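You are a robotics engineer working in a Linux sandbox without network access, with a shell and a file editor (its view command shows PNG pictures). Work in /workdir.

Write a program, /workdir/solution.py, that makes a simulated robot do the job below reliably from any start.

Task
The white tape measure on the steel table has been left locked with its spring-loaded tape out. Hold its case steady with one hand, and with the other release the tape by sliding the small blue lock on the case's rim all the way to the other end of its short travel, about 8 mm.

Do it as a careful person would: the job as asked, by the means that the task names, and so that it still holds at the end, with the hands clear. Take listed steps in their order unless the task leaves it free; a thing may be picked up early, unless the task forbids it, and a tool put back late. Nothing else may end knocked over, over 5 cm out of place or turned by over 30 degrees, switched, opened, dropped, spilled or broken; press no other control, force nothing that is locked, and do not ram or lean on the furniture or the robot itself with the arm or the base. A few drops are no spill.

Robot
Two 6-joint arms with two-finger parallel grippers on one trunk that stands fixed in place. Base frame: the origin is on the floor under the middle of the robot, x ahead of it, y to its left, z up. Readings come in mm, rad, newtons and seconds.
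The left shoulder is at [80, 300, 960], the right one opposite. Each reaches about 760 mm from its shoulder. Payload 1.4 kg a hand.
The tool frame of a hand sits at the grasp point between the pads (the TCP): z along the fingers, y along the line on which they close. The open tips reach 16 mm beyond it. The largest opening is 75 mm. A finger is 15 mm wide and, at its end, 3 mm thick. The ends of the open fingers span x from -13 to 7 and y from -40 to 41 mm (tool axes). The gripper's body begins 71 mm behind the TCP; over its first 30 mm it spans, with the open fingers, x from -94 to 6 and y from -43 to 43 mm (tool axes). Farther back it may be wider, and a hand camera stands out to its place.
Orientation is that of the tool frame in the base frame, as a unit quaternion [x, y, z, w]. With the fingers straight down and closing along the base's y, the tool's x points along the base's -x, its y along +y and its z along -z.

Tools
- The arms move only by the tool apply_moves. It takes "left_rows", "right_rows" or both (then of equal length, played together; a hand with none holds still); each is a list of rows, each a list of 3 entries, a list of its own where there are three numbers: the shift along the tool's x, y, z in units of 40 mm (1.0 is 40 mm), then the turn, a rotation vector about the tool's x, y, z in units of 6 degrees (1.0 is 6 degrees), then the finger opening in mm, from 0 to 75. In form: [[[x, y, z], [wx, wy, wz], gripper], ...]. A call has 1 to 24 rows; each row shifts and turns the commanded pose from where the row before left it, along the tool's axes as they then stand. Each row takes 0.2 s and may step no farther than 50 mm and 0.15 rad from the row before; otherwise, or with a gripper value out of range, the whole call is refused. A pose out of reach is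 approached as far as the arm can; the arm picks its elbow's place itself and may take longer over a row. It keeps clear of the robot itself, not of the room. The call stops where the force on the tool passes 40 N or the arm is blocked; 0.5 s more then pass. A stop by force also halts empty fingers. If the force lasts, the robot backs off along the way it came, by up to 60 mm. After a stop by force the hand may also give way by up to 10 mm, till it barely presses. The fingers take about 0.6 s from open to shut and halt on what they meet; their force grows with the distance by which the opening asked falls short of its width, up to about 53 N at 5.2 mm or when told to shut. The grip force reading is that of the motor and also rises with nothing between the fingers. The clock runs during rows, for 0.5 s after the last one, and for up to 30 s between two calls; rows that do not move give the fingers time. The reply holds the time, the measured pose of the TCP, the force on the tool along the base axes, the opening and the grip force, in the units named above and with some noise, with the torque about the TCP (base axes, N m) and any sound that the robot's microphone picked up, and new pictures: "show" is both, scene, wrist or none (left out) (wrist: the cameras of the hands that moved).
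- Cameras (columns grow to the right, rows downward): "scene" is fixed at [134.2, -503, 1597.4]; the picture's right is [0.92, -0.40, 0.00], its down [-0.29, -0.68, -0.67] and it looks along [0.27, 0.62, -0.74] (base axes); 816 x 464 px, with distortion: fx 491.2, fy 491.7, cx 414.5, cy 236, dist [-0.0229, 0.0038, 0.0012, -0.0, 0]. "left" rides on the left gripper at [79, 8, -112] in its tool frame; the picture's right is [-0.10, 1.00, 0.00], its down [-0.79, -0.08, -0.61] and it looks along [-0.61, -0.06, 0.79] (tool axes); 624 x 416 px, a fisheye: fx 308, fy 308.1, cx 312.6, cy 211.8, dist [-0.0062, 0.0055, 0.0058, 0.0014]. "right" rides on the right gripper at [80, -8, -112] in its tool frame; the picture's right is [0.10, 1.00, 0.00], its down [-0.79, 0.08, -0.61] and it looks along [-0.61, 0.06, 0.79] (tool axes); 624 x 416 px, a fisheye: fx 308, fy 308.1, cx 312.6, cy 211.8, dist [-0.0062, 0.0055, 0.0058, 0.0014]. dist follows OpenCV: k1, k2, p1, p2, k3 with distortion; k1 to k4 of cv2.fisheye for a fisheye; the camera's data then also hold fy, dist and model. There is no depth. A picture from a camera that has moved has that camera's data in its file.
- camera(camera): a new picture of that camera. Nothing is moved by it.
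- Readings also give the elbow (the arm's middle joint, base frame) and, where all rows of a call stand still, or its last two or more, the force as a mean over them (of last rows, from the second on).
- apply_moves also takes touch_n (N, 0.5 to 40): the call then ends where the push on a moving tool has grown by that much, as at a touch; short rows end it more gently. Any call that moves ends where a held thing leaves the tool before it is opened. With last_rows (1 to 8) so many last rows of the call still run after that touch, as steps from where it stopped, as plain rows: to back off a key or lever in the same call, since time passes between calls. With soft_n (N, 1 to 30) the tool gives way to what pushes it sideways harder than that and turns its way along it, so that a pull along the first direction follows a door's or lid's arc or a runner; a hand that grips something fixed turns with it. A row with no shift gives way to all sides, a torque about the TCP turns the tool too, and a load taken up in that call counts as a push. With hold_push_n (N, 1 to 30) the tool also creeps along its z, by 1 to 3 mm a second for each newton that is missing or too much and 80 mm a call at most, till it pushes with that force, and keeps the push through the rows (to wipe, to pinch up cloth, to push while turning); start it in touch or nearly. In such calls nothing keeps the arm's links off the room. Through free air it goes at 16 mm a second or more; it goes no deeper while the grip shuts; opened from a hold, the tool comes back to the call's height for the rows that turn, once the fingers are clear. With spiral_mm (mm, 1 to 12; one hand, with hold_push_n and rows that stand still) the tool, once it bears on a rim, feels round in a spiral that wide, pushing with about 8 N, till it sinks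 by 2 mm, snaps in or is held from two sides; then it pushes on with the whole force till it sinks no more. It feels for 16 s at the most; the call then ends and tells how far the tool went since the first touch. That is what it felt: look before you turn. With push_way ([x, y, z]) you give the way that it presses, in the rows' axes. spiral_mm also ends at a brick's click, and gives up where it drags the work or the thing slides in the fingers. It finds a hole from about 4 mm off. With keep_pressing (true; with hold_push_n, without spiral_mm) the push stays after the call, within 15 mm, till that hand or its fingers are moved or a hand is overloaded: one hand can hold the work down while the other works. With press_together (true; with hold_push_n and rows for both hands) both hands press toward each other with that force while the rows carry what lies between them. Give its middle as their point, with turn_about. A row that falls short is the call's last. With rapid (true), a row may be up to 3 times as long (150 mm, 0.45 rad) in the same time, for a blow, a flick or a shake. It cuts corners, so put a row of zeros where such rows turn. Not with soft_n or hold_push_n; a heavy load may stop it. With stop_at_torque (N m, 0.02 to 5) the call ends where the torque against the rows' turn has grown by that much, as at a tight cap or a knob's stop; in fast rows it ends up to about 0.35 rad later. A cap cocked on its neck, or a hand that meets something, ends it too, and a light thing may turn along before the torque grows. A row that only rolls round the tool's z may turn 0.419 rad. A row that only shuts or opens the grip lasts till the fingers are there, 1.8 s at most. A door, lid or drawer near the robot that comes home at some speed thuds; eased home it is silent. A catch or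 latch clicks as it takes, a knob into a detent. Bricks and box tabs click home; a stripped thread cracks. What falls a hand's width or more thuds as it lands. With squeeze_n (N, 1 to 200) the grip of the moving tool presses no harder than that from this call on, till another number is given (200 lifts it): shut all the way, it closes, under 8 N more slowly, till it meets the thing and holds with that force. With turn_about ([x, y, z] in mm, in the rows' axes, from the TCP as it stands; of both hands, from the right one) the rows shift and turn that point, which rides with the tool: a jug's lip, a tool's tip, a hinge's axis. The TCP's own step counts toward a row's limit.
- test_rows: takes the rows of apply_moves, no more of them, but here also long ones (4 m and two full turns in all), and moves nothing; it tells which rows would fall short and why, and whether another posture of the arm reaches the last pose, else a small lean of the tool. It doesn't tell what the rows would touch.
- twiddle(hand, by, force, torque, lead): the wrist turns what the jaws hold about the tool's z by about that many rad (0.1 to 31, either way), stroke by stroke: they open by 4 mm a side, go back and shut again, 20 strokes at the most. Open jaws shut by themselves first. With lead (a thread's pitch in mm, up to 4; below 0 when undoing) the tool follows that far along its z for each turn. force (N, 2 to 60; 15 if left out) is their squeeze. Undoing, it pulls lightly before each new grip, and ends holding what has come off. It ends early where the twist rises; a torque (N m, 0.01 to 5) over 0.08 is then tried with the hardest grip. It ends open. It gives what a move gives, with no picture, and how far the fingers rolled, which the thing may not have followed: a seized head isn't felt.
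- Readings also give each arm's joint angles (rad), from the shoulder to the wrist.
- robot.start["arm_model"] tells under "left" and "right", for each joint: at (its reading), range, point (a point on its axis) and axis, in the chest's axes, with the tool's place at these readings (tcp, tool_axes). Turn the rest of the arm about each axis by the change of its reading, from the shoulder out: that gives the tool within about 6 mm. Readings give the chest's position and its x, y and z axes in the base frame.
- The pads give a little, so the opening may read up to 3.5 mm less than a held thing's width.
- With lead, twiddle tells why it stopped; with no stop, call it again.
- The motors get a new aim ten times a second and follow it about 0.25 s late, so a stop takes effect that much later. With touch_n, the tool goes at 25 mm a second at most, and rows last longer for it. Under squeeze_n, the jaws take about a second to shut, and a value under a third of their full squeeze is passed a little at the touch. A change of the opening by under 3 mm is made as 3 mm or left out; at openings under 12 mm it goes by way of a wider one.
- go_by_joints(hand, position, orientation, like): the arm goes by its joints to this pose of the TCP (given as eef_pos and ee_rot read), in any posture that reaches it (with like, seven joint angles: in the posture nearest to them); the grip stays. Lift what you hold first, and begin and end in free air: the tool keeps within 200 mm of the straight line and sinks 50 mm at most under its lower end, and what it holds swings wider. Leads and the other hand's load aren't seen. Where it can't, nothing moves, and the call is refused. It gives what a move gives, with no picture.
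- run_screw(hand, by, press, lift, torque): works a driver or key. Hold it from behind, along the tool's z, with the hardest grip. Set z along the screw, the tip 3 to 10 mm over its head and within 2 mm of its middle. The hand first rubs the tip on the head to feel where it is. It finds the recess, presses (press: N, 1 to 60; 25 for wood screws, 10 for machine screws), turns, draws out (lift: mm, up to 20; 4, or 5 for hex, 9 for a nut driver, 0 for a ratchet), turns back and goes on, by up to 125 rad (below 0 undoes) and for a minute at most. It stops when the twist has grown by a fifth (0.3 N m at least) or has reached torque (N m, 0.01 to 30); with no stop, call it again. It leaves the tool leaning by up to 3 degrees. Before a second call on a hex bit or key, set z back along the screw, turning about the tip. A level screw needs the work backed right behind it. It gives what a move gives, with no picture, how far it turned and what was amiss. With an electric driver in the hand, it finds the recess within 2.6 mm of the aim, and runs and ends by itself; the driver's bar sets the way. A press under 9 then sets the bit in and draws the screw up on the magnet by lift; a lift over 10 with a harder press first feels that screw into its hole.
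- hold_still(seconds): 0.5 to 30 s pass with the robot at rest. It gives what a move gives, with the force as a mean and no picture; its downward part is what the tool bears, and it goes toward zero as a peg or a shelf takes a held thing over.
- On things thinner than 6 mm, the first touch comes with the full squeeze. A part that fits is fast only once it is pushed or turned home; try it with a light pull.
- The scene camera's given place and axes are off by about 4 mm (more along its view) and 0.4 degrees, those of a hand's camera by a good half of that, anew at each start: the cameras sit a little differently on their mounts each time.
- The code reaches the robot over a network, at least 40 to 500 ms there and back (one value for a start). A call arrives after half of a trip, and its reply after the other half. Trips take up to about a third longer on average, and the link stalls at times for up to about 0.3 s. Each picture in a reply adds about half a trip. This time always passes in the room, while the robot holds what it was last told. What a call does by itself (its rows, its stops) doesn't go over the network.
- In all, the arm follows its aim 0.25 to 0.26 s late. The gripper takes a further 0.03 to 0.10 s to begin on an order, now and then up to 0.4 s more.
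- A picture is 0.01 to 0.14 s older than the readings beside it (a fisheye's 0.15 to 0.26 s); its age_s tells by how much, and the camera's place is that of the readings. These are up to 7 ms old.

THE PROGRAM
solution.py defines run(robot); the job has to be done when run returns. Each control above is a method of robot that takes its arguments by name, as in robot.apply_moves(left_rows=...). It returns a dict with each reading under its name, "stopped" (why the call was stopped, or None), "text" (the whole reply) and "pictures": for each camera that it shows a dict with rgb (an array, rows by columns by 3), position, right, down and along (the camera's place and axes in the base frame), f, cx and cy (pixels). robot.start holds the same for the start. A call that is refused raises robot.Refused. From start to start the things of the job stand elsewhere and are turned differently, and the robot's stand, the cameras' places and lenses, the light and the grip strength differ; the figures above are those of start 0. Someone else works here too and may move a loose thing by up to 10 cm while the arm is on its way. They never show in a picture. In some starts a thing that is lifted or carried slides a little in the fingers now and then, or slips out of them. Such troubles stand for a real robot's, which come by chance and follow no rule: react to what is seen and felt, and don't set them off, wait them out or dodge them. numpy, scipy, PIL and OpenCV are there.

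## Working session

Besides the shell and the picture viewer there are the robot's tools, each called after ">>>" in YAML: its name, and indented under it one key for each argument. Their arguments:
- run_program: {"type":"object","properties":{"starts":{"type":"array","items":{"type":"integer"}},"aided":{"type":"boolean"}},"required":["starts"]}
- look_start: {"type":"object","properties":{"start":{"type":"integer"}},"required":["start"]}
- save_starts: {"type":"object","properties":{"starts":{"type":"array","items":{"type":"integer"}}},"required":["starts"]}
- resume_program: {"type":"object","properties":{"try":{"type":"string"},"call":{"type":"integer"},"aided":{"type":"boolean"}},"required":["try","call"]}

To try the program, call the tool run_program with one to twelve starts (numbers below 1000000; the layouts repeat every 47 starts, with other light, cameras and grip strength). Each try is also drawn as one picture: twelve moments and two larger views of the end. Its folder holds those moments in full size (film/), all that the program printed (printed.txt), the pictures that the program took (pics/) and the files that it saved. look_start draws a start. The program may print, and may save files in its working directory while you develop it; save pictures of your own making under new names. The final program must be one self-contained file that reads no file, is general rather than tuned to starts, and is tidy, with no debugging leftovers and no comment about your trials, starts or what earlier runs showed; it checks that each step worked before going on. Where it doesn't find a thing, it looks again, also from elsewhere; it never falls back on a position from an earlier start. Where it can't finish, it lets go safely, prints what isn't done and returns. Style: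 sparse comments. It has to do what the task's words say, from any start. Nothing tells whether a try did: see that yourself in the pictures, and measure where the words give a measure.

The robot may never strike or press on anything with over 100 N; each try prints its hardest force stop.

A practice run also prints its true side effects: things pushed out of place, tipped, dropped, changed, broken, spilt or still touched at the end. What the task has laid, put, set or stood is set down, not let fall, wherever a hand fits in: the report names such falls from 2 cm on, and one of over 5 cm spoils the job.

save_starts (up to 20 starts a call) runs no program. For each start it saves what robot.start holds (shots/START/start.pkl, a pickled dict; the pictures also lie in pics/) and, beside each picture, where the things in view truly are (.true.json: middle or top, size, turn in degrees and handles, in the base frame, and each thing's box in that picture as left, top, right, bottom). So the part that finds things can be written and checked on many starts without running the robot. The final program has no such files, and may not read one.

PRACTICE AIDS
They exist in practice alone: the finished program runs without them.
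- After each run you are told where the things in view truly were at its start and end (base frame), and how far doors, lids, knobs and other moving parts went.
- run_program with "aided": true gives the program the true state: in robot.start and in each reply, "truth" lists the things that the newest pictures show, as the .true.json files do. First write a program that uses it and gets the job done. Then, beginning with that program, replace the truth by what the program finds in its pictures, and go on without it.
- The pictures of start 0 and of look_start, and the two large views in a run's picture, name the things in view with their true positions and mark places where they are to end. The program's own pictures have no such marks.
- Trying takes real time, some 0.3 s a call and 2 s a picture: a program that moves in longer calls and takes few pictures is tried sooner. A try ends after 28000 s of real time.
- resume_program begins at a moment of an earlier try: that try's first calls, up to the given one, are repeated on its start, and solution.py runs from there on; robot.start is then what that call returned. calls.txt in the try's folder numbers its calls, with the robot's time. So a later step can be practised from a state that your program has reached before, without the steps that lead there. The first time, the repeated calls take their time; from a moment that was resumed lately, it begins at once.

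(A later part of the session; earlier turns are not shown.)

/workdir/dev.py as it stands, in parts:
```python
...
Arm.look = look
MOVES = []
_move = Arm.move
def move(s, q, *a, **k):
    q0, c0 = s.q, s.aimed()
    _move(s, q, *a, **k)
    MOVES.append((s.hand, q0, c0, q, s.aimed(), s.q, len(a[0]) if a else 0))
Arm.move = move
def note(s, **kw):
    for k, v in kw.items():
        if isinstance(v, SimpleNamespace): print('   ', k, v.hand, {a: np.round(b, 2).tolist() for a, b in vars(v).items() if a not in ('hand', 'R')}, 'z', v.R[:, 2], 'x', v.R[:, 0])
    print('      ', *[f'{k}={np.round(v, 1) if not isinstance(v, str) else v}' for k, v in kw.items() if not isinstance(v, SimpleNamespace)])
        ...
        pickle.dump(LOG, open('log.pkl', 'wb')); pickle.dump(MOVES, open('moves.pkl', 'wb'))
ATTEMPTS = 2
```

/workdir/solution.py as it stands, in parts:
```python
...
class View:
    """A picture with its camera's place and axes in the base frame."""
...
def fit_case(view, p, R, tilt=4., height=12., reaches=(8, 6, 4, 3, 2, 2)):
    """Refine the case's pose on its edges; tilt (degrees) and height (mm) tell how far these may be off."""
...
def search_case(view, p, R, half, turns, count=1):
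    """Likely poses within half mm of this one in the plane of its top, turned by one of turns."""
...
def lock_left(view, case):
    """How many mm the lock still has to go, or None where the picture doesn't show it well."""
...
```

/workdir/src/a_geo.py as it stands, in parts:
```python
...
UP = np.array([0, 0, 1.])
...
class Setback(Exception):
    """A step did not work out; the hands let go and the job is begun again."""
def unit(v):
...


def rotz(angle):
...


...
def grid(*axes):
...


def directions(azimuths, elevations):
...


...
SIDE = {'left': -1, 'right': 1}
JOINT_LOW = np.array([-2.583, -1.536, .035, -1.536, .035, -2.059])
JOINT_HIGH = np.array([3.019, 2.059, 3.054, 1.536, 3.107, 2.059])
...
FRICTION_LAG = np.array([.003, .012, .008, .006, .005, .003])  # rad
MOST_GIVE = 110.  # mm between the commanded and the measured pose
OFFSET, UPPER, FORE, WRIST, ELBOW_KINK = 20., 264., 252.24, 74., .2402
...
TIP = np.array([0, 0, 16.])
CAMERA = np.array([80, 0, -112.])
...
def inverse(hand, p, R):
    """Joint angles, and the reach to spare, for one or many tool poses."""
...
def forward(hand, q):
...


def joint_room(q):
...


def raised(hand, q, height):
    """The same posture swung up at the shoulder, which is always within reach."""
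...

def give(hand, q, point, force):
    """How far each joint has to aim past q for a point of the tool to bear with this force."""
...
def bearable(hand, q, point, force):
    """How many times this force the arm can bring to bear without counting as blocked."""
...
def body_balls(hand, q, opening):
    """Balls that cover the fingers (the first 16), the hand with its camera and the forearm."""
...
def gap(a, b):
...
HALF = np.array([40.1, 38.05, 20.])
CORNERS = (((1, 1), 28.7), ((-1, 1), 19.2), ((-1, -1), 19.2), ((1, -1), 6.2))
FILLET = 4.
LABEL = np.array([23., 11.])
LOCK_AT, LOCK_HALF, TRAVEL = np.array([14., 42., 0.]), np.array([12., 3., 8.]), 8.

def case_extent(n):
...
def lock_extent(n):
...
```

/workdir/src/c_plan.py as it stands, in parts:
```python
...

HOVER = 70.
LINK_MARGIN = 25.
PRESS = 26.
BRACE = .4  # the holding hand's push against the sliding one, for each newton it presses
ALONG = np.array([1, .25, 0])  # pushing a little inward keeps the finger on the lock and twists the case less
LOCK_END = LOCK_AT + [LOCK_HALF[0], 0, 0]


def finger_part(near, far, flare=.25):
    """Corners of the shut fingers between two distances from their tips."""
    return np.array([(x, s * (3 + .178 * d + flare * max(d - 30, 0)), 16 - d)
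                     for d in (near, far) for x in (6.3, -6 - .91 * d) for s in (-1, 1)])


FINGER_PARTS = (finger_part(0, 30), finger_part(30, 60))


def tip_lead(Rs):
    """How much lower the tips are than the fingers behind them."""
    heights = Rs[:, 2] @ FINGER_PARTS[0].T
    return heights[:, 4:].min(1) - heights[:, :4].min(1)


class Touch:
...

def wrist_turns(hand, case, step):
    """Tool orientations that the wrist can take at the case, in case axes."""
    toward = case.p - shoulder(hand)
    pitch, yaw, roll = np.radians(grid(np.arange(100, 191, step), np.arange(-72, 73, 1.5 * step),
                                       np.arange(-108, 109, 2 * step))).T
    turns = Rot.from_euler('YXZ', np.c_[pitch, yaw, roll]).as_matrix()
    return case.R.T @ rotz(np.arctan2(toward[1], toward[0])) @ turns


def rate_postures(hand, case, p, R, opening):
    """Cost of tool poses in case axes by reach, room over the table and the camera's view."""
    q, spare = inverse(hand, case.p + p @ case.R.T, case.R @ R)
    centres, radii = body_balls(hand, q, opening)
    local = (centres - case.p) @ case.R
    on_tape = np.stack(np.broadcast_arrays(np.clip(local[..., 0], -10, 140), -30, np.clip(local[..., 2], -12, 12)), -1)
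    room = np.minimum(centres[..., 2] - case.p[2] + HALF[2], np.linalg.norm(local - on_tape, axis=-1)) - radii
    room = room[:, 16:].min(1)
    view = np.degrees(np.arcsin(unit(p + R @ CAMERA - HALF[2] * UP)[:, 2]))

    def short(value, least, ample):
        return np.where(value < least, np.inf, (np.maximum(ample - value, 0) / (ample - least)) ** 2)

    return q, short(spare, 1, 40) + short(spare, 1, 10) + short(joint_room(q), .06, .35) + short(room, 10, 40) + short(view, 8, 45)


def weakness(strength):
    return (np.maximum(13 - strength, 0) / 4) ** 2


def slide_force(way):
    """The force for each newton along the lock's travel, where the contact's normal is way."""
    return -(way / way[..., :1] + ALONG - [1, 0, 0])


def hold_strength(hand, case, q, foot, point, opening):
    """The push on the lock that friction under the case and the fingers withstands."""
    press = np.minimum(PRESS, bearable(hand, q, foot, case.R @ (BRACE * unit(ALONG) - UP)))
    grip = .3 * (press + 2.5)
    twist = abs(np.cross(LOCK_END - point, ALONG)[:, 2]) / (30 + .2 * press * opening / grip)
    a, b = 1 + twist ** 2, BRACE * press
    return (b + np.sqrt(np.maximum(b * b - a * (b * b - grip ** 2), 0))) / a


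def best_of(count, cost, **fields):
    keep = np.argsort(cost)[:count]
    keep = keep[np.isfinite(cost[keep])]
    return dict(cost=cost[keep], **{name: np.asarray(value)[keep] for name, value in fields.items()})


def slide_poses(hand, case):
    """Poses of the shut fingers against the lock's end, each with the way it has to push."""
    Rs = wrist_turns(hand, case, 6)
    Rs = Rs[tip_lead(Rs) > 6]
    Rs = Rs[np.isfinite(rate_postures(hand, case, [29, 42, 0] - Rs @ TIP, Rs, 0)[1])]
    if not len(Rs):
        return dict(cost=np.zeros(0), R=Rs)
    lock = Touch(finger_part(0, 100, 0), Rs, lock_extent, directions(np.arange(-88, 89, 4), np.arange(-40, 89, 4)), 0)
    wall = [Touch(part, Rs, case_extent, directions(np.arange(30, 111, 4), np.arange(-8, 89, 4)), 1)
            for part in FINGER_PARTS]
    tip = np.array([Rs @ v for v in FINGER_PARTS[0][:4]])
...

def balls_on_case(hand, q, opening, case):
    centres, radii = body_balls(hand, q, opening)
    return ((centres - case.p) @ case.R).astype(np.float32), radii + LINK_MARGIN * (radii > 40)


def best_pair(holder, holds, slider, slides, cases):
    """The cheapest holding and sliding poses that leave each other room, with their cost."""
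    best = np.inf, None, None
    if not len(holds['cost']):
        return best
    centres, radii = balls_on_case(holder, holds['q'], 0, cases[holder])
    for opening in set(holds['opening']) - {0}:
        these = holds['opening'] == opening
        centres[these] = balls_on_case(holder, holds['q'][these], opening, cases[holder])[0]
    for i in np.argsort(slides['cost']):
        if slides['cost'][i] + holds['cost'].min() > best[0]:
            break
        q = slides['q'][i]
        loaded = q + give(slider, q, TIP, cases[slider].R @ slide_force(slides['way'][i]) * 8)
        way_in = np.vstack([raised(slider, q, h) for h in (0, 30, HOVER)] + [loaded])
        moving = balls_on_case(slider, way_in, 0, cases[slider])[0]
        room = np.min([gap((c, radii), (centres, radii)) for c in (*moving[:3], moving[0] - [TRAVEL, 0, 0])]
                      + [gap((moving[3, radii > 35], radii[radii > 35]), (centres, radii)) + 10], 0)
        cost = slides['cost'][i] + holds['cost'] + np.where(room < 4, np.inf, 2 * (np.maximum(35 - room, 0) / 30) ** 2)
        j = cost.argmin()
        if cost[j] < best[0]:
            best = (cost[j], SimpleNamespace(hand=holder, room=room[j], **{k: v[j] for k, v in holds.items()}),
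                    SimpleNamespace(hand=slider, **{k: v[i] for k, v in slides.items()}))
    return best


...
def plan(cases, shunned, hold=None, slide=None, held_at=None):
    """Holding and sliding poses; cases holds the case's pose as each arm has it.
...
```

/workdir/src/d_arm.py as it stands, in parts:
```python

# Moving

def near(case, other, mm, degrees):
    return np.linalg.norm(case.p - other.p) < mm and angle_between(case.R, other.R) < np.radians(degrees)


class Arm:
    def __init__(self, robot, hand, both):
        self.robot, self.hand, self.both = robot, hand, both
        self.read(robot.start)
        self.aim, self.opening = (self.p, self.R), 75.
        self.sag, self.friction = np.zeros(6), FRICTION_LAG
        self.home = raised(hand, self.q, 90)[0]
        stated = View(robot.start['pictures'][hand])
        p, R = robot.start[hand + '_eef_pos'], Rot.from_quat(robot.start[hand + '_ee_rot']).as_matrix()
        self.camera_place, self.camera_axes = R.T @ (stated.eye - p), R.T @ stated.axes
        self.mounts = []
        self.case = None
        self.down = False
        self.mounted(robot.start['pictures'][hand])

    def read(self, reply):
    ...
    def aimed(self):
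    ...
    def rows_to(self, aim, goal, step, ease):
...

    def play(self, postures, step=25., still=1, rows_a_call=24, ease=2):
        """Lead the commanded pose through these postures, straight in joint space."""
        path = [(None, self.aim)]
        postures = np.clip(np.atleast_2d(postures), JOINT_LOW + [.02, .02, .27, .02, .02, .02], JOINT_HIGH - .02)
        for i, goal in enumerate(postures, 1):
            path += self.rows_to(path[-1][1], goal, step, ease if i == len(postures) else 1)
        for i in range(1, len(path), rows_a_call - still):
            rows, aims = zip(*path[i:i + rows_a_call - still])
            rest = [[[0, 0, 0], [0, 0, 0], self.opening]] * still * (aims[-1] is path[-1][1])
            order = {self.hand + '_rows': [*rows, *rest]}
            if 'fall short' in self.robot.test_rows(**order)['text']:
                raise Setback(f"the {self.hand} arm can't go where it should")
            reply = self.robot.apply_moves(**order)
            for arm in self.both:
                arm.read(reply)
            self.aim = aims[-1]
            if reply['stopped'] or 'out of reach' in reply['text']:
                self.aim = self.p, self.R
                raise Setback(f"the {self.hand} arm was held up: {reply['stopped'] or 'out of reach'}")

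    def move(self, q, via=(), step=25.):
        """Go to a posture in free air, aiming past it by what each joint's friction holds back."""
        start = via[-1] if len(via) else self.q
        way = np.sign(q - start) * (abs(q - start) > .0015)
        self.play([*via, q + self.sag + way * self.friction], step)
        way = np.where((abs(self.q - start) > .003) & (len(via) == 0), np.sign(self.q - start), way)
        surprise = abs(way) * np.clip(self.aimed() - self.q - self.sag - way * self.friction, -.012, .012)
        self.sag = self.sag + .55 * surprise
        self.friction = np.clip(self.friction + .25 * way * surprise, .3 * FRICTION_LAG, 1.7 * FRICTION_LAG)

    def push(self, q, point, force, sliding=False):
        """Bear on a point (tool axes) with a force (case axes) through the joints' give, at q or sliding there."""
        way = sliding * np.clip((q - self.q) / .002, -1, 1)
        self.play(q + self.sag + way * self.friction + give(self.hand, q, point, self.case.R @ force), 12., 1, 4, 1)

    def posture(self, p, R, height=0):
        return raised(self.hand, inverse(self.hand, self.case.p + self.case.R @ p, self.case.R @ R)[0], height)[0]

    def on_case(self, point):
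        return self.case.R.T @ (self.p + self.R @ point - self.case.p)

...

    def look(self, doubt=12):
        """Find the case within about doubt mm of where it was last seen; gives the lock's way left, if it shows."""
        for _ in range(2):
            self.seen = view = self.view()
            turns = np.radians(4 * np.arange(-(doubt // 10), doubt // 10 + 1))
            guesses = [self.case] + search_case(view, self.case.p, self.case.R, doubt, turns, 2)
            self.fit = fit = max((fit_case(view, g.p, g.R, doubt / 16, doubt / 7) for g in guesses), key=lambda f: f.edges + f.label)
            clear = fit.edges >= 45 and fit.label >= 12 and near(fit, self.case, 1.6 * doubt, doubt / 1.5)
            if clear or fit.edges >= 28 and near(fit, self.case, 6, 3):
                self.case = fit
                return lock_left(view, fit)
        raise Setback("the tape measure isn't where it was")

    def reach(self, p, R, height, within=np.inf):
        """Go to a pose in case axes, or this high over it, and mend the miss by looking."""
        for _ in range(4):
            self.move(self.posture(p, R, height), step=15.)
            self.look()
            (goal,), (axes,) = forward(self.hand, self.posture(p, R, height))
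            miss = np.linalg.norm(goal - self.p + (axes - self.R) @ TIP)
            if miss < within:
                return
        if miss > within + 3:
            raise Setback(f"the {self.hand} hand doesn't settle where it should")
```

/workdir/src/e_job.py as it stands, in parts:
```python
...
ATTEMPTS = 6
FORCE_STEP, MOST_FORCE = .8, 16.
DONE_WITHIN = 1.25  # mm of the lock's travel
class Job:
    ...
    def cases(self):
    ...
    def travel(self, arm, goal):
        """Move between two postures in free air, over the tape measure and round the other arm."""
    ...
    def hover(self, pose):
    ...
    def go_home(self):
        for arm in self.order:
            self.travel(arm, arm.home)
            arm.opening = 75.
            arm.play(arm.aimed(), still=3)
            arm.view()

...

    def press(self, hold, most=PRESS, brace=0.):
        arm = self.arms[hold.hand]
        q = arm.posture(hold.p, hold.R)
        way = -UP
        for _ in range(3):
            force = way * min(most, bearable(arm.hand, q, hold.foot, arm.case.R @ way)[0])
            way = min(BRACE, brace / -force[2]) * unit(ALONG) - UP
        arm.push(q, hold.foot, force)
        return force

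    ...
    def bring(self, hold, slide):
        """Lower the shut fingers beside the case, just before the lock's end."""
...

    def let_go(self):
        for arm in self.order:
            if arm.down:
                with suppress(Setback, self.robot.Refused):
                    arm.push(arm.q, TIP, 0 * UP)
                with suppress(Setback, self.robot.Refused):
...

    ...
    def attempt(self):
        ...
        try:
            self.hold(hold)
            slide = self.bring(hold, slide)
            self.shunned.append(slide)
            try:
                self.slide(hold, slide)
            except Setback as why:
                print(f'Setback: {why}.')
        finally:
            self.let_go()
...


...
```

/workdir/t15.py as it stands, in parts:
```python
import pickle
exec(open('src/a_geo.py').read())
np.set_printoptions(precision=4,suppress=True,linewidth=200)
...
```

```bash
cd /workdir && cp -r src src_v2 && python3 - <<'E'
s=open('src/c_plan.py').read()
a=s.index('HOVER = 70.'); b=s.index('def wrist_turns')
s=s[:a]+'''HOVER = 70.
LINK_MARGIN = 25.
PRESS = 26.
BRACE = .4  # the holding hand's push against the sliding one, for each newton it presses
AHEAD, OUT = np.eye(3)[:2]
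PLAY = 5.  # mm between each open finger and the lock


def finger_corners(near, far, opening=0.):
    """Corners of both fingers between two distances from their tips."""
    corners = np.array([(x, s * (3 + .178 * d + .25 * max(d - 30, 0)), 16 - d)
                        for d in (near, far) for x in (6.3, -6 - .91 * d) for s in (-1, 1)])
    return corners + np.multiply.outer(opening / 2, np.sign(corners) * [0, 1, 0])


def tip_lead(Rs):
    """How much lower the tips are than the fingers behind them."""
    heights = Rs[:, 2] @ finger_corners(0, 30).T
    return heights[:, 4:].min(1) - heights[:, :4].min(1)


'''+s[b:]
a=s.index('def rate_postures'); b=s.index('def balls_on_case')
s=s[:a]+'''def short(value, least, ample):
    return np.where(value < least, np.inf, (np.maximum(ample - value, 0) / (ample - least)) ** 2)


def rate_postures(hand, case, p, R, opening):
    """Cost of tool poses in case axes by reach, room over the table and the camera's view."""
    q, spare = inverse(hand, case.p + p @ case.R.T, case.R @ R)
    centres, radii = body_balls(hand, q, opening)
    local = (centres[:, 16:] - case.p) @ case.R
    room = [np.linalg.norm(local - np.clip(local, *box), axis=-1) for box in ((-HALF, HALF), TAPE)]
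    room = (np.min([centres[:, 16:, 2] - case.p[2] + HALF[2], *room], 0) - radii[16:]).min(1)
    view = np.degrees(np.arcsin(unit(p + R @ CAMERA - HALF[2] * UP)[:, 2]))
    return q, short(spare, 4, 40) + short(spare, 4, 14) + short(joint_room(q), .06, .35) + short(room, 10, 40) + short(view, 8, 45)


def best_of(count, cost, **fields):
    keep = np.argsort(cost)[:count]
    keep = keep[np.isfinite(cost[keep])]
    return dict(cost=cost[keep], **{name: np.asarray(value)[keep] for name, value in fields.items()})


def slide_poses(hand, case):
    """Poses with the lock between the fingers and their edges at the case's wall."""
    z = directions(np.arange(-192, 13, 4), np.arange(-86, -13, 3))
    z = np.vstack([z, z])
    y = unit(np.cross(z, OUT)) * np.repeat([1, -1], len(z) // 2)[:, None]
    Rs = np.stack([np.cross(y, z), y, z], -1)
    Rs = Rs[joint_room(inverse(hand, case.p + case.R @ LOCK_AT, case.R @ Rs)[0][:, [0, 0, 0, 0, 4, 5]] * [0, 0, 0, 0, 1, 1] + [0, 0, 1, 0, 0, 0]) > 0]
    y, down = Rs[:, :, 1], unit(Rs[:, :, 2] * [1, 0, 1])
    width = 2 * (lock_extent(y) - y @ LOCK_AT)
    opening = width + 2 * PLAY
    parts = [finger_corners(d, d + 30, opening) @ Rs.swapaxes(1, 2) for d in (0, 30)]
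    normals = directions(np.arange(60, 121, 5), np.arange(-8, 89, 4))
    apart = [case_extent(normals) + TRAVEL * np.maximum(normals[:, 0], 0) - (part @ normals.T).min(1) for part in parts]
    spots = LOCK_HALF * grid((-1, 1), [1], np.linspace(-1, 1, 5))
    found = []
    for depth in range(0, 17, 2):
        p = (LOCK_AT + depth * down - Rs @ TIP) * [1, 0, 1]
        p[:, 1] = np.max([((a - p @ normals.T) / normals[:, 1]).min(1) for a in apart], 0)
        u, v, w = np.moveaxis((LOCK_AT + spots - p[:, None]) @ Rs - TIP, -1, 0)
        inside = np.min([-w, 6.3 - u, (u + 6 - .91 * w) / 1.35, w + 26], 0)
        overlap = np.min([np.where(s * v > (s * v).max(1, keepdims=True) - 1.5, inside, -9).max(1) for s in (-1, 1)], 0)
        over_table = p[:, 2] + np.min([part[..., 2].min(1) for part in parts], 0) + HALF[2]
        q, cost = rate_postures(hand, case, p, Rs, 0)
        found.append((cost + 3 * short(overlap, 2.5, 6.5) + short(over_table, 1.5, 6), p, q, overlap, over_table))
    cost, p, q, overlap, over_table = (np.array(x) for x in zip(*found))
    pick = cost.argmin(0), np.arange(len(Rs))
    return best_of(250, cost[pick], p=p[pick], R=Rs, q=q[pick], width=width, opening=opening, overlap=overlap[pick], over_table=over_table[pick])


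def hold_poses(hand, case):
    """Poses with both finger tips, or else the shut fingers, on the case's top."""
    heading, tilt = np.radians(grid(np.arange(0, 360, 10), np.arange(-30, 43, 6))).T
    level = Rot.from_euler('ZY', np.c_[heading, np.pi - tilt]).as_matrix()
    found = []
    for Rs, opening, spots in ((level, 40., ((0, 0), (0, 6), (-8, 0), (-8, 6), (8, -4), (-4, -8))),
                               (wrist_turns(hand, case, 9), 0., grid((-20, -8, 4, 16), (-18, -6, 6)))):
        corners = finger_corners(0, 30)[:4] * [1, opening == 0, 1]
        foot = corners[(Rs[:, 2] @ corners.T).argmin(1)]
        for x, y in spots:
            point = np.tile([x, y, HALF[2]], (len(Rs), 1))
            p = point - (Rs * foot[:, None]).sum(-1)
            q, cost = rate_postures(hand, case, p, Rs, opening)
            press = np.minimum(PRESS, bearable(hand, q, foot, case.R @ (BRACE * AHEAD - UP)))
            cost += 5 * short(press, 0, 22) + (np.hypot(x, y - 6) / 40) ** 2 + (opening == 0) / 2
            cost += np.where(tip_lead(Rs) > 2, (1 + Rs[:, 2, 2]) ** 2, np.inf)
            found.append(best_of(90 if opening else 40, cost, p=p, R=Rs, q=q, foot=foot, press=press, point=point,
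                                 opening=np.full(len(Rs), opening)))
    return {name: np.concatenate([f[name] for f in found]) for name in found[0]}


'''+s[b:]
s=s.replace('''        loaded = q + give(slider, q, TIP, cases[slider].R @ slide_force(slides['way'][i]) * 8)
        way_in = np.vstack([raised(slider, q, h) for h in (0, 30, HOVER)] + [loaded])
        moving = balls_on_case(slider, way_in, 0, cases[slider])[0]
        room = np.min([gap((c, radii), (centres, radii)) for c in (*moving[:3], moving[0] - [TRAVEL, 0, 0])]
''','''        loaded = q + give(slider, q, TIP, -8 * cases[slider].R[:, 0])
        way_in = np.vstack([raised(slider, q, h) for h in (0, 30, HOVER)] + [loaded])
        moving = balls_on_case(slider, way_in, slides['opening'][i], cases[slider])[0]
        shifts = TRAVEL * AHEAD, 20 * slides['R'][i, :, 2] - 4 * OUT
        room = np.min([gap((c, radii), (centres, radii)) for c in (*moving[:3], *(moving[0] - s for s in shifts))]
''')
open('src/c_plan.py','w').write(s)
s=open('src/a_geo.py').read()
s=s.replace("FILLET = 4.\n","FILLET = 4.\nTAPE = np.array([[0, -32, -12], [140, -28, 12]])\n").replace("MOST_GIVE = 110.","MOST_GIVE = 100.")
open('src/a_geo.py','w').write(s)
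E
cat > t8.py <<'E'
import pickle,time,sys
from multiprocessing import Pool
for f in ('a_geo','c_plan'): exec(open(f'src/{f}.py').read())
np.set_printoptions(precision=2,suppress=True,linewidth=200)
lay=pickle.load(open('lay.pkl','rb'))
def one(s):
    c,y=lay[s]; case=SimpleNamespace(p=c,R=rotz(np.radians(y))); t0=time.time()
    try: H,S=plan(dict(left=case,right=case),[])
    except Setback: return f'{s} NONE {c} {y} '+str({h:(len(slide_poses(h,case)['cost']),len(hold_poses(h,case)['cost'])) for h in SIDE})
    sp=lambda a: inverse(a.hand,*forward(a.hand,a.q))[1][0]
    return ' '.join(map(str,(s,'n%3d'%((y+90)%360),S.hand[0],'c %.1f'%S.cost,'z',S.R[:,2],'xy %.1f'%S.R[1,0],'ov %.1f tb %.0f'%(S.overlap,S.over_table),'sp %.0f'%sp(S),'| H c %.1f'%H.cost,int(H.opening),H.point[:2],'tilt %.0f'%np.degrees(np.arccos(-H.R[2,2])),'sp %.0f'%sp(H),'N %.0f'%H.press,'room %.0f'%H.room,'%.1fs'%(time.time()-t0))))
with Pool(4) as P:
    for r in P.imap(one,[int(a) for a in sys.argv[1:]] or range(47)): print(r,flush=True)
E
nproc; OMP_NUM_THREADS=1 python3 t8.py
```

```text
2
0 n210 r c 1.0 z [ 0.07 -0.64 -0.77] xy 0.8 ov 6.1 tb 14 sp 42 | H c 1.2 0 [ 16. -18.] tilt 28 sp 49 N 18 room 15 6.0s
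1 NONE [ 561. -106.  885.] -94.0 {'left': (0, 482), 'right': (0, 778)}
2 n 27 l c 3.8 z [ 0.6   0.04 -0.8 ] xy -1.0 ov 4.8 tb 2 sp 4 | H c 1.8 0 [ 4. -6.] tilt 39 sp 38 N 12 room 32 3.5s
3 n308 r c 0.1 z [-0.37  0.03 -0.93] xy -1.0 ov 6.3 tb 6 sp 30 | H c 0.8 0 [ 4. -6.] tilt 43 sp 38 N 19 room 32 5.5s
4 n269 r c 1.0 z [-0.07 -0.64 -0.77] xy 0.8 ov 6.1 tb 14 sp 34 | H c 1.4 0 [ 4. -6.] tilt 48 sp 45 N 14 room 37 5.4s
5 NONE [621. 244. 885.] -149.0 {'left': (11, 650), 'right': (0, 10)}
6 n 96 l c 3.1 z [ 0.49 -0.41 -0.77] xy -0.9 ov 3.9 tb 3 sp 43 | H c 1.6 0 [-8. -6.] tilt 47 sp 37 N 14 room 27 4.0s
7 NONE [621. 186. 885.] -67.0 {'left': (0, 625), 'right': (0, 351)}
8 n302 r c 0.0 z [-0.37 -0.08 -0.93] xy -1.0 ov 6.3 tb 6 sp 54 | H c 1.3 0 [-8. -6.] tilt 48 sp 46 N 15 room 33 5.9s
9 NONE [609.  33. 885.] -105.0 {'left': (0, 528), 'right': (0, 482)}
10 n285 r c 1.0 z [-0.51 -0.23 -0.83] xy -1.0 ov 5.5 tb 2 sp 28 | H c 1.9 0 [ 4. -6.] tilt 54 sp 33 N 12 room 34 4.1s
11 n227 r c 1.0 z [ 0.02 -0.64 -0.77] xy 0.8 ov 6.2 tb 15 sp 140 | H c 1.8 0 [16. -6.] tilt 48 sp 31 N 13 room 34 12.3s
12 n221 r c 1.0 z [-0.07 -0.64 -0.77] xy 0.8 ov 6.1 tb 14 sp 109 | H c 1.1 0 [ 4. -6.] tilt 43 sp 40 N 16 room 32 13.5s
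13 n155 l c 1.0 z [-0.07 -0.64 -0.77] xy 0.8 ov 6.1 tb 14 sp 160 | H c 1.5 0 [-8. -6.] tilt 47 sp 36 N 14 room 27 10.7s
14 n351 r c 0.2 z [-0.37  0.03 -0.93] xy -1.0 ov 6.3 tb 6 sp 26 | H c 0.9 0 [-8. -6.] tilt 34 sp 34 N 18 room 28 3.7s
15 n149 l c 1.0 z [-0.07 -0.64 -0.77] xy 0.8 ov 6.1 tb 14 sp 111 | H c 0.9 0 [ -8. -18.] tilt 31 sp 68 N 26 room 25 13.6s
16 n209 r c 1.1 z [ 0.07 -0.64 -0.77] xy 0.8 ov 6.1 tb 14 sp 32 | H c 2.1 0 [ 16. -18.] tilt 48 sp 34 N 13 room 32 4.7s
17 n295 r c 0.0 z [-0.37 -0.05 -0.93] xy -1.0 ov 6.5 tb 6 sp 58 | H c 1.6 0 [  4. -18.] tilt 48 sp 32 N 14 room 34 4.2s
18 n217 l c 2.8 z [-0.28 -0.58 -0.77] xy 0.8 ov 3.6 tb 3 sp 173 | H c 5.9 0 [-20. -18.] tilt 71 sp 16 N 7 room 5 4.3s
19 n304 r c 0.0 z [-0.37 -0.05 -0.93] xy -1.0 ov 6.5 tb 6 sp 67 | H c 1.6 0 [  4. -18.] tilt 48 sp 31 N 15 room 46 4.7s
20 n189 l c 1.0 z [-0.07 -0.64 -0.77] xy 0.8 ov 6.1 tb 14 sp 112 | H c 3.7 0 [-20.   6.] tilt 63 sp 16 N 9 room 22 3.8s
21 n309 r c 0.1 z [-0.36 -0.1  -0.93] xy -1.0 ov 6.0 tb 6 sp 28 | H c 0.3 40 [-4. -8.] tilt 30 sp 41 N 19 room 24 4.8s
22 n291 r c 0.1 z [-0.32 -0.2  -0.93] xy -1.0 ov 5.8 tb 6 sp 51 | H c 0.8 0 [ 4. -6.] tilt 39 sp 28 N 20 room 33 9.7s
23 n130 l c 1.0 z [-0.07 -0.64 -0.77] xy 0.8 ov 6.1 tb 14 sp 58 | H c 2.3 0 [-20.  -6.] tilt 44 sp 33 N 11 room 33 3.8s
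24 n285 r c 4.3 z [-0.55 -0.4  -0.73] xy -0.9 ov 3.4 tb 2 sp 9 | H c 1.0 40 [ 8. -4.] tilt 30 sp 32 N 14 room 34 5.1s
25 n128 l c 1.0 z [-0.02 -0.64 -0.77] xy 0.8 ov 6.2 tb 15 sp 133 | H c 1.7 0 [-8. -6.] tilt 47 sp 36 N 13 room 32 4.0s
26 n156 l c 1.0 z [-0.07 -0.64 -0.77] xy 0.8 ov 6.1 tb 14 sp 63 | H c 2.0 0 [-20.   6.] tilt 47 sp 23 N 13 room 26 5.4s
27 n 41 l c 0.8 z [ 0.37  0.05 -0.93] xy -1.0 ov 5.4 tb 6 sp 16 | H c 4.3 0 [ 16. -18.] tilt 62 sp 29 N 7 room 30 3.4s
28 n 36 l c 0.5 z [ 0.37  0.03 -0.93] xy -1.0 ov 6.1 tb 6 sp 19 | H c 1.8 0 [16. -6.] tilt 39 sp 35 N 13 room 29 4.0s
29 NONE [541.  99. 885.] -98.0 {'left': (0, 881), 'right': (0, 505)}
30 NONE [584. 244. 885.] -123.0 {'left': (0, 842), 'right': (0, 42)}
31 n263 r c 1.0 z [ 0.02 -0.56 -0.83] xy 0.8 ov 5.4 tb 16 sp 57 | H c 1.5 0 [ 4. -6.] tilt 48 sp 34 N 14 room 35 4.7s
32 n222 r c 1.0 z [ 0.07 -0.64 -0.77] xy 0.8 ov 6.1 tb 14 sp 40 | H c 1.2 0 [ -8. -18.] tilt 39 sp 47 N 18 room 34 10.5s
33 n219 r c 1.2 z [ 0.07 -0.64 -0.77] xy 0.8 ov 6.1 tb 14 sp 25 | H c 3.0 0 [16. -6.] tilt 48 sp 28 N 9 room 22 6.4s
34 n114 l c 2.0 z [ 0.07 -0.64 -0.77] xy 0.8 ov 6.1 tb 14 sp 9 | H c 2.0 0 [-20.  -6.] tilt 47 sp 32 N 12 room 32 3.6s
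35 NONE [611. -29. 885.] -51.0 {'left': (0, 486), 'right': (0, 523)}
36 n121 l c 1.1 z [ 0.07 -0.64 -0.77] xy 0.8 ov 6.1 tb 14 sp 32 | H c 2.4 0 [-8. -6.] tilt 55 sp 27 N 11 room 32 3.6s
37 n154 l c 1.0 z [-0.07 -0.64 -0.77] xy 0.8 ov 6.1 tb 14 sp 107 | H c 0.9 0 [-20.  -6.] tilt 40 sp 39 N 21 room 28 12.3s
38 n179 l c 1.0 z [-0.07 -0.64 -0.77] xy 0.8 ov 6.1 tb 14 sp 152 | H c 1.3 0 [-20. -18.] tilt 46 sp 55 N 19 room 32 7.4s
39 n126 l c 1.0 z [-0.02 -0.64 -0.77] xy 0.8 ov 6.2 tb 15 sp 130 | H c 2.1 0 [-20.  -6.] tilt 47 sp 33 N 12 room 34 3.9s
40 n 41 l c 0.1 z [ 0.37 -0.08 -0.93] xy -1.0 ov 6.3 tb 6 sp 41 | H c 1.8 0 [16. -6.] tilt 39 sp 43 N 12 room 32 4.4s
41 NONE [637.  78. 885.] -113.0 {'left': (0, 516), 'right': (0, 477)}
42 n226 r c 1.7 z [ 0.02 -0.64 -0.77] xy 0.8 ov 6.2 tb 15 sp 11 | H c 1.2 0 [ 4. -6.] tilt 43 sp 41 N 15 room 25 9.1s
43 n109 l c 2.6 z [ 0.24 -0.6  -0.77] xy 0.8 ov 4.0 tb 4 sp 23 | H c 1.5 0 [-20.  -6.] tilt 46 sp 30 N 15 room 30 4.0s
44 n 33 l c 1.6 z [ 0.56  0.   -0.83] xy -1.0 ov 5.9 tb 3 sp 14 | H c 1.6 0 [ 16. -18.] tilt 26 sp 41 N 15 room 24 3.7s
45 n 77 l c 1.1 z [ 0.53 -0.19 -0.83] xy -1.0 ov 5.7 tb 2 sp 29 | H c 2.2 0 [-8. -6.] tilt 59 sp 35 N 12 room 34 3.9s
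46 n187 r c 1.8 z [ 0.15 -0.58 -0.8 ] xy 0.8 ov 4.3 tb 9 sp 47 | H c 4.2 0 [16. -6.] tilt 62 sp 27 N 7 room 10 3.7s
```

```bash
cd /workdir && python3 - <<'E'
s=open('src/c_plan.py').read()
s=s.replace('''        p = (LOCK_AT + depth * down - Rs @ TIP) * [1, 0, 1]
''','''        p = (LOCK_AT + depth * down - Rs @ TIP) * [1, 0, 1]
        sunk = np.maximum(2 - HALF[2] - p[:, 2] - lowest, 0)
        play = PLAY - sunk / np.maximum(abs(y[:, 2]), .01)
        p += y * (np.sign(y[:, 2]) * (PLAY - play))[:, None]
''')
s=s.replace('''    found = []
    for depth in range(0, 17, 2):''','''    lowest = np.min([part[..., 2].min(1) for part in parts], 0)
    found = []
    for depth in np.arange(0, 17, 1.):''')
s=s.replace('''        over_table = p[:, 2] + np.min([part[..., 2].min(1) for part in parts], 0) + HALF[2]
''','''        over_table = play
''')
s=s.replace("short(over_table, 1.5, 6)","short(over_table, -1.5, PLAY)")
open('src/c_plan.py','w').write(s)
E
sed -i 's/Pool(4)/Pool(2)/' t8.py; OMP_NUM_THREADS=1 python3 t8.py 1 5 7 9 29 30 35 41 2 6 18 24 43 46 10 20
```

```text
1 n356 r c 5.0 z [-0.83  0.18 -0.53] xy -1.0 ov 2.5 tb -0 sp 11 | H c 1.9 0 [-8. -6.] tilt 48 sp 28 N 12 room 41 1.8s
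5 NONE [621. 244. 885.] -149.0 {'left': (66, 650), 'right': (0, 10)}
7 NONE [621. 186. 885.] -67.0 {'left': (0, 625), 'right': (0, 351)}
9 n345 r c 5.6 z [-0.88  0.19 -0.44] xy -1.0 ov 2.5 tb -0 sp 12 | H c 1.6 0 [-8. -6.] tilt 41 sp 36 N 12 room 40 1.8s
29 n352 r c 3.7 z [-0.87  0.12 -0.48] xy -1.0 ov 3.8 tb -1 sp 14 | H c 0.7 0 [-8. -6.] tilt 28 sp 37 N 21 room 34 1.8s
30 NONE [584. 244. 885.] -123.0 {'left': (12, 842), 'right': (0, 42)}
35 n 39 l c 3.4 z [ 0.87 -0.12 -0.48] xy -1.0 ov 4.5 tb -1 sp 12 | H c 2.0 0 [ 4. -6.] tilt 47 sp 44 N 11 room 40 1.9s
41 n337 r c 6.9 z [-0.9   0.19 -0.39] xy -1.0 ov 2.5 tb -0 sp 6 | H c 1.9 0 [ 4. -6.] tilt 41 sp 30 N 12 room 36 1.8s
2 n 27 l c 1.8 z [ 0.68  0.   -0.73] xy -1.0 ov 5.7 tb 1 sp 13 | H c 1.8 0 [ 4. -6.] tilt 39 sp 38 N 12 room 35 1.8s
6 n 96 l c 1.9 z [ 0.49 -0.47 -0.73] xy -0.9 ov 5.0 tb 4 sp 49 | H c 1.6 0 [-8. -6.] tilt 47 sp 37 N 14 room 37 2.5s
18 n217 l c 2.6 z [-0.44 -0.57 -0.69] xy 0.8 ov 3.9 tb 1 sp 207 | H c 4.9 0 [-20.   6.] tilt 63 sp 7 N 8 room 8 2.4s
24 n285 r c 1.7 z [-0.64 -0.23 -0.73] xy -1.0 ov 5.0 tb 1 sp 14 | H c 1.0 40 [ 8. -4.] tilt 30 sp 32 N 14 room 28 3.4s
43 n109 l c 2.4 z [ 0.24 -0.6  -0.77] xy 0.8 ov 4.0 tb 5 sp 23 | H c 1.5 0 [-20.  -6.] tilt 46 sp 30 N 15 room 30 3.0s
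46 n187 l c 3.0 z [-0.44 -0.57 -0.69] xy 0.8 ov 3.9 tb 1 sp 17 | H c 2.1 0 [-20.   6.] tilt 52 sp 23 N 13 room 23 2.2s
10 n285 r c 0.2 z [-0.55 -0.24 -0.8 ] xy -1.0 ov 5.6 tb 4 sp 38 | H c 1.9 0 [ 4. -6.] tilt 54 sp 33 N 12 room 36 2.5s
20 n189 l c 1.0 z [-0.07 -0.64 -0.77] xy 0.8 ov 6.1 tb 5 sp 112 | H c 3.7 0 [-20.   6.] tilt 63 sp 16 N 9 room 22 2.1s
```

```bash
cd /workdir && cat > t17.py <<'E'
import pickle,time,sys
from multiprocessing import Pool
for f in ('a_geo','c_plan'): exec(open(f'src/{f}.py').read())
np.set_printoptions(precision=2,suppress=True,linewidth=200)
lay=pickle.load(open('lay.pkl','rb'))
def one(s):
    c,y=lay[s]; out=[]
    for d,a,t in [(0,0,0),(40,180,0),(40,205,0),(40,230,0),(40,155,0),(0,0,20),(0,0,-20),(40,190,20),(40,190,-20)]:
        case=SimpleNamespace(p=c+d*directions([a],[0])[0],R=rotz(np.radians(y+t)))
        try: H,S=plan(dict(left=case,right=case),[]); out.append(f'{d}/{a}/{t}: {S.hand[0]} {S.cost:.1f}+{H.cost:.1f} ov{S.overlap:.1f}')
        except Setback: out.append(f'{d}/{a}/{t}: -')
    return f'{s} {c[:2]} '+' | '.join(out)
with Pool(2) as P:
    for r in P.imap(one,[int(a) for a in sys.argv[1:]] or range(47)): print(r,flush=True)
E
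OMP_NUM_THREADS=1 python3 t17.py 5 7 30 1 9 41 29 35 18 27
```

```text
5 [621. 244.] 0/0/0: - | 40/180/0: r 2.6+0.9 ov5.7 | 40/205/0: r 2.3+1.1 ov5.1 | 40/230/0: r 2.3+1.4 ov5.1 | 40/155/0: r 3.0+0.9 ov5.7 | 0/0/20: - | 0/0/-20: r 4.4+1.7 ov4.8 | 40/190/20: r 4.7+0.8 ov3.7 | 40/190/-20: r 2.9+1.1 ov5.7
7 [621. 186.] 0/0/0: - | 40/180/0: l 4.7+3.5 ov4.0 | 40/205/0: l 5.2+3.3 ov2.6 | 40/230/0: - | 40/155/0: - | 0/0/20: l 2.3+4.0 ov5.9 | 0/0/-20: - | 40/190/20: l 0.8+3.3 ov6.2 | 40/190/-20: -
30 [584. 244.] 0/0/0: - | 40/180/0: r 3.2+0.4 ov4.8 | 40/205/0: r 2.9+0.3 ov5.7 | 40/230/0: r 2.9+0.7 ov5.7 | 40/155/0: r 4.7+0.3 ov3.7 | 0/0/20: - | 0/0/-20: r 2.8+0.6 ov5.7 | 40/190/20: - | 40/190/-20: r 1.7+0.5 ov5.5
1 [ 561. -106.] 0/0/0: r 5.0+1.9 ov2.5 | 40/180/0: r 1.8+1.4 ov4.6 | 40/205/0: r 2.1+1.6 ov3.8 | 40/230/0: r 2.7+1.9 ov3.5 | 40/155/0: r 2.1+1.3 ov4.7 | 0/0/20: - | 0/0/-20: r 0.7+2.1 ov6.0 | 40/190/20: l 4.2+0.9 ov3.8 | 40/190/-20: r 0.1+1.7 ov6.9
9 [609.  33.] 0/0/0: r 5.6+1.6 ov2.5 | 40/180/0: r 2.8+1.2 ov4.7 | 40/205/0: r 2.8+1.3 ov4.7 | 40/230/0: r 3.1+1.5 ov4.1 | 40/155/0: r 3.1+1.2 ov4.1 | 0/0/20: - | 0/0/-20: r 1.7+1.9 ov5.3 | 40/190/20: - | 40/190/-20: r 0.5+1.5 ov6.0
41 [637.  78.] 0/0/0: r 6.9+1.9 ov2.5 | 40/180/0: r 3.2+1.4 ov4.8 | 40/205/0: r 3.1+1.5 ov4.8 | 40/230/0: r 3.4+1.7 ov4.8 | 40/155/0: r 3.8+1.4 ov4.8 | 0/0/20: - | 0/0/-20: r 2.5+2.0 ov5.7 | 40/190/20: - | 40/190/-20: r 1.1+1.7 ov5.7
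29 [541.  99.] 0/0/0: r 3.7+0.7 ov3.8 | 40/180/0: r 2.0+0.6 ov4.7 | 40/205/0: r 1.9+0.7 ov4.7 | 40/230/0: r 2.0+0.7 ov4.7 | 40/155/0: r 2.2+0.6 ov4.7 | 0/0/20: l 3.3+2.4 ov4.0 | 0/0/-20: r 1.0+0.4 ov5.7 | 40/190/20: l 1.0+2.0 ov6.2 | 40/190/-20: r 0.2+0.6 ov6.2
35 [611. -29.] 0/0/0: l 3.4+2.0 ov4.5 | 40/180/0: l 1.6+1.6 ov5.7 | 40/205/0: l 2.0+1.6 ov5.9 | 40/230/0: l 2.6+1.6 ov5.2 | 40/155/0: l 1.6+1.8 ov5.7 | 0/0/20: l 1.5+1.9 ov5.8 | 0/0/-20: - | 40/190/20: l 0.7+1.4 ov5.6 | 40/190/-20: -
18 [564. 228.] 0/0/0: l 2.6+4.9 ov3.9 | 40/180/0: l 2.6+3.7 ov3.9 | 40/205/0: l 2.6+3.4 ov3.9 | 40/230/0: l 2.6+3.4 ov3.9 | 40/155/0: l 2.6+3.7 ov3.9 | 0/0/20: - | 0/0/-20: l 1.0+4.5 ov6.1 | 40/190/20: - | 40/190/-20: l 1.0+3.3 ov6.1
27 [541. 277.] 0/0/0: l 0.5+4.2 ov6.3 | 40/180/0: l 0.1+3.7 ov6.7 | 40/205/0: l 0.1+3.5 ov6.7 | 40/230/0: l 0.2+3.4 ov6.7 | 40/155/0: l 0.1+4.0 ov6.8 | 0/0/20: l 0.3+4.1 ov5.9 | 0/0/-20: l 3.4+4.2 ov4.0 | 40/190/20: l 0.1+3.5 ov5.8 | 40/190/-20: l 0.6+3.8 ov5.5
```

```bash
cd /workdir && python3 - <<'E'
s=open('src/d_arm.py').read()
a=s.index('    def play('); b=s.index('    def posture(')
s=s[:a]+'''    def play(self, postures, step=25., still=1, rows_a_call=24, ease=2):
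        """Lead the commanded pose through these postures, straight in joint space."""
        path = [(None, self.aim)]
        postures = np.clip(np.atleast_2d(postures), JOINT_LOW + [.02, .02, .25, .02, .02, .02], JOINT_HIGH - .02)
        for i, goal in enumerate(postures, 1):
            path += self.rows_to(path[-1][1], goal, step, ease if i == len(postures) else 1)
        for i in range(1, len(path), rows_a_call - still):
            rows, aims = zip(*path[i:i + rows_a_call - still])
            rest = [[[0, 0, 0], [0, 0, 0], self.opening]] * still * (aims[-1] is path[-1][1])
            order = {self.hand + '_rows': [*rows, *rest]}
            if 'fall short' in self.robot.test_rows(**order)['text']:
                raise Setback(f"the {self.hand} arm can't go where it should")
            reply = self.robot.apply_moves(**order, squeeze_n=SQUEEZE)
            for arm in self.both:
                arm.read(reply)
            self.aim = aims[-1]
            if reply['stopped'] or 'out of reach' in reply['text']:
                self.aim = self.p, self.R
                raise Setback(f"the {self.hand} arm was held up: {reply['stopped'] or 'out of reach'}")

    def grip(self, opening):
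        self.opening = float(opening)
        self.play(self.aimed(), still=8)

    def move(self, q, via=(), step=25.):
        """Go to a posture in free air, aiming past it by what each joint's friction holds back."""
        way = np.clip((q - (via[-1] if len(via) else self.q)) / .003, -1, 1)
        self.play([*via, q + self.sag + way * FRICTION_LAG], step)

    def settle(self, q, toward):
        """Go to a posture with each joint turning the same way at the end, so that its lag and play repeat."""
        way = np.where(give(self.hand, q, TIP, self.case.R @ toward)[0] < 0, -1, 1)
        before = q + self.sag - way * (FRICTION_LAG + RUN_UP)
        self.play([before, before, before, q + self.sag + way * FRICTION_LAG], 15.)

    def push(self, q, point, force):
        """Bear on a point (tool axes) at posture q through the joints' give; gives the force (case axes) it could."""
        shares = np.linspace(1, 0, 101)
        aims = q + self.sag + shares[:, None] * give(self.hand, q, point, self.case.R @ force)
        i = np.argmax(np.linalg.norm(forward(self.hand, aims)[0] - self.p, axis=1) < self.most_give)
        self.play(aims[i], 12., 1, 4, 1)
        return shares[i] * force

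'''+s[b:]
a=s.index('    def look(')
s=s[:a]+'''    def look(self, doubt=12):
        """Find the case within about doubt mm of where it was last seen; gives the lock's way left, if it shows."""
        for _ in range(2):
            self.seen = view = self.view()
            turns = np.radians(4 * np.arange(-(doubt // 10), doubt // 10 + 1))
            guesses = [self.case]
            for height in 10 * np.arange(-(doubt // 20), doubt // 20 + 1):
                guesses += search_case(view, self.case.p + height * UP, self.case.R, doubt, turns, 2 if height == 0 else 1)
            self.fit = fit = max((fit_case(view, g.p, g.R, doubt / 12, doubt / 7) for g in guesses), key=lambda f: f.edges + f.label)
            clear = fit.edges >= 45 and fit.label >= 12 and near(fit, self.case, 1.6 * doubt, doubt / 1.5)
            if clear or fit.edges >= 28 and near(fit, self.case, 6, 3):
                self.case = fit
                return lock_left(view, fit)
        raise Setback("the tape measure isn't where it was")

    def reach(self, p, R, height, within, toward):
        """Go to a pose in case axes, or this high over it, and mend the miss by looking."""
        for _ in range(4):
            q = self.posture(p, R, height)
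            self.settle(q, toward)
            self.sag = np.clip(self.sag + np.clip(.8 * (q - self.q), -.01, .01), -.025, .025)
            self.look()
            (goal,), (axes,) = forward(self.hand, self.posture(p, R, height))
            miss = np.linalg.norm(goal - self.p + (axes - self.R) @ TIP)
            if miss < within:
                return
        if miss > within + 3:
            raise Setback(f"the {self.hand} hand doesn't settle where it should")
'''
s=s.replace("self.sag, self.friction = np.zeros(6), FRICTION_LAG","self.sag, self.most_give = np.zeros(6), MOST_GIVE")
s=s.replace("# Moving\n","# Moving\n\nRUN_UP = np.array([.010, .006, .008, .010, .012, .012])  # rad\nSQUEEZE = 22.\n\n")
open('src/d_arm.py','w').write(s)

s=open('src/e_job.py').read()
s=s.replace('''            self.travel(arm, arm.home)
            arm.opening = 75.
            arm.play(arm.aimed(), still=3)
''','''            arm.sag = np.zeros(6)
            self.travel(arm, arm.home)
            arm.grip(75)
''')
a=s.index('    def press('); b=s.index('    def let_go(')
s=s[:a]+'''    def press(self, hold, down, brace=0.):
        arm = self.arms[hold.hand]
        force = min(brace, BRACE * down) * AHEAD - down * UP
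        return -arm.push(arm.posture(hold.p, hold.R), hold.foot, force)[2]

    def hold(self, hold):
        """Set the fingers on the case's top and press it to the table; gives the force."""
        arm = self.hover(hold)
        arm.look(25)
        arm.opening, arm.down = float(hold.opening), True
        for height, within in ((28, 10), (8, 4)):
            arm.reach(hold.p, hold.R, height, within, -UP)
        arm.settle(arm.posture(hold.p, hold.R, -2), -UP)
        for wanted in (4, 10, 18, PRESS):
            down = self.press(hold, wanted)
            arm.look()
            miss = arm.on_case(hold.foot) - hold.point
            self.note(press=down, miss=miss, lag=np.linalg.norm(arm.aim[0] - arm.p))
            if abs(miss[2] + 1) > 3.5 or np.linalg.norm(miss) > 12:
                raise Setback("the hand isn't on top of the case")
            if down < wanted:
                break
        return down

    def pinch(self, hold, slide):
        """Bring the open fingers round the lock, close to the case's wall, and shut them on it."""
        slider, holder = self.order
        self.hover(slide).look(20)
        held, slide = plan(self.cases(), self.shunned, hold, slide, holder.q)
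        self.note(slide=slide, room=held.room)
        self.hover(slide).look(20)
        self.shunned.append(slide)
        slider.opening, slider.down = float(slide.opening), True
        p, along = slide.p - (TRAVEL - self.left) * AHEAD, slide.R[:, 2]
        toward = along - OUT - UP
        for back, out, height, within in ((22, 4, 22, 4), (22, 4, 0, 2.5), (0, 3, 0, 2.5)):
            slider.reach(p - back * along + out * OUT, slide.R, height, within, toward)
            self.note(miss=slider.on_case(TIP) - (p - back * along + out * OUT + slide.R @ TIP))
        slider.push(slider.posture(p - 2 * OUT, slide.R), TIP, -OUT)
        slider.look()
        self.note(miss=slider.on_case(TIP) - (p + slide.R @ TIP))
        slider.grip(0)
        slider.look()
        self.note(miss=slider.on_case(TIP) - (p + slide.R @ TIP), width=slider.width, expected=slide.width)
        if not -8 < slider.width - slide.width < 3:
            raise Setback("the lock isn't between the fingers")
        return slide

    def slide(self, hold, down, slide):
        """Draw the lock along, harder whenever it stands still and braced by the holding hand, till it is at its stop."""
        arm = self.order[0]
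        before, start = arm.case, arm.on_case(0 * TIP)
        point = slide.R.T @ (LOCK_AT - slide.p)
        force, moved_at, gone = 1, None, 0
        while force < MOST_FORCE:
            arm.push(arm.posture(start - (gone + 2) * AHEAD, slide.R), point, -force * AHEAD)
            if force > 2:
                with suppress(Setback):
                    self.press(hold, down, .6 * (force - 1))
            left = arm.look()
            off = start - arm.on_case(0 * TIP)
            last, gone = gone, off[0]
            self.note(force=force, gone=gone, left=str(left), off=-off, shift=arm.case.p - before.p, lag=np.linalg.norm(arm.aim[0] - arm.p), width=arm.width)
            if not near(arm.case, before, 15, 8):
                raise Setback('the case slipped')
            if gone > TRAVEL + 6 or np.linalg.norm(off[1:]) > 8 or arm.width < slide.width - 10:
                raise Setback('the fingers slipped off the lock')
            if gone > last + .8:
                moved_at = force
            elif gone > self.left - 2 and force > (moved_at or 4) + 1.5:
                return
            else:
                force += FORCE_STEP

    def withdraw(self, hold, down, slide):
        arm = self.order[0]
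        with suppress(Setback):
            self.press(hold, down)
        arm.push(arm.q, TIP, 0 * UP)
        arm.grip(slide.opening + 2)
        p, along = arm.on_case(0 * TIP), slide.R[:, 2]
        for back, out in ((6, 8), (24, 8)):
            arm.move(arm.posture(p - back * along + out * OUT, slide.R), step=15.)
        self.note(left=str(arm.look()))

'''+s[b:]
s=s.replace('''            self.hold(hold)
            slide = self.bring(hold, slide)
            self.shunned.append(slide)
            try:
                self.slide(hold, slide)
            except Setback as why:
                print(f'Setback: {why}.')
''','''            down = self.hold(hold)
            try:
                slide = self.pinch(hold, slide)
                self.slide(hold, down, slide)
            except Setback as why:
                print(f'Setback: {why}.')
            if self.order[0].down:
                self.withdraw(hold, down, self.shunned[-1])
''')
s=s.replace("FORCE_STEP, MOST_FORCE = .8, 16.","FORCE_STEP, MOST_FORCE = 1., 16.")
open('src/e_job.py','w').write(s)
s=open('src/a_geo.py').read()
s=s.replace("MOST_GIVE = 100.","MOST_GIVE = 98.")
open('src/a_geo.py','w').write(s)
s=open('dev.py').read()
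a=s.index('MOVES = []'); b=s.index('def note(')
s=s[:a]+'''MOVES = []
_settle = Arm.settle
def settle(s, q, *a, **k):
    q0, c0 = s.q, s.aimed()
    _settle(s, q, *a, **k)
    MOVES.append((s.hand, q0, c0, q, s.aimed(), s.q, s.sag))
Arm.settle = settle
'''+s[b:]
s=s.replace("ATTEMPTS = 2","ATTEMPTS = 1")
open('dev.py','w').write(s)
E
./mk.sh && OMP_NUM_THREADS=1 python3 - <<'E'
import pickle,time
exec(open('solution.py').read())
L=pickle.load(open('runs/016_start7/log.pkl','rb'))
for i in (1,2,3,4,24,25,26):
    e=L[i]; v=View(e['lens']); v.eye,v.axes=e['eye'],e['axes']
    p,R=L[1 if i<20 else 24]['prior']; doubt=40; t=time.time()
    turns = np.radians(4 * np.arange(-(doubt // 10), doubt // 10 + 1))
    out=[]
    for h in (-20,-10,0,10,20):
        g=search_case(v,p+h*UP,R,doubt,turns,1)[0]; f=fit_case(v,g.p,g.R,doubt/12,doubt/7)
        out.append(f'{g.score:.2f} {f.edges}/{f.label} {f.p.round()}')
    print(i,' | '.join(out),'%.1fs'%(time.time()-t))
E
```

```text
1 0.33 0/0 [587. 203. 865.] | 0.38 0/0 [584. 200. 875.] | 0.44 58/28 [638. 189. 889.] | 0.70 153/59 [617. 191. 901.] | 0.79 156/59 [617. 191. 901.] 0.2s
2 0.34 56/38 [682. 179. 856.] | 0.41 52/26 [645. 197. 885.] | 0.55 57/24 [641. 197. 887.] | 0.55 147/53 [617. 192. 901.] | 0.65 145/55 [617. 192. 901.] 0.3s
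3 0.27 68/0 [651. 188. 871.] | 0.29 22/0 [604. 155. 873.] | 0.38 62/26 [646. 183. 893.] | 0.49 161/47 [618. 189. 900.] | 0.54 160/47 [618. 189. 900.] 0.3s
4 0.24 0/0 [624. 144. 865.] | 0.28 54/0 [647. 189. 874.] | 0.33 58/24 [674. 203. 881.] | 0.41 100/25 [618. 187. 899.] | 0.42 41/26 [600. 184. 905.] 0.2s
24 0.31 0/0 [588. 205. 865.] | 0.38 0/0 [583. 201. 875.] | 0.45 57/25 [634. 191. 893.] | 0.57 154/56 [615. 193. 902.] | 0.82 157/57 [615. 193. 902.] 0.2s
25 0.32 47/33 [645. 182. 877.] | 0.36 61/25 [627. 191. 895.] | 0.47 64/27 [635. 190. 891.] | 0.66 154/57 [615. 192. 902.] | 0.81 154/57 [615. 192. 902.] 0.3s
26 0.27 0/0 [617. 191. 865.] | 0.32 0/0 [598. 204. 875.] | 0.38 73/46 [640. 187. 892.] | 0.49 157/53 [615. 190. 900.] | 0.56 155/54 [615. 190. 900.] 0.2s
```

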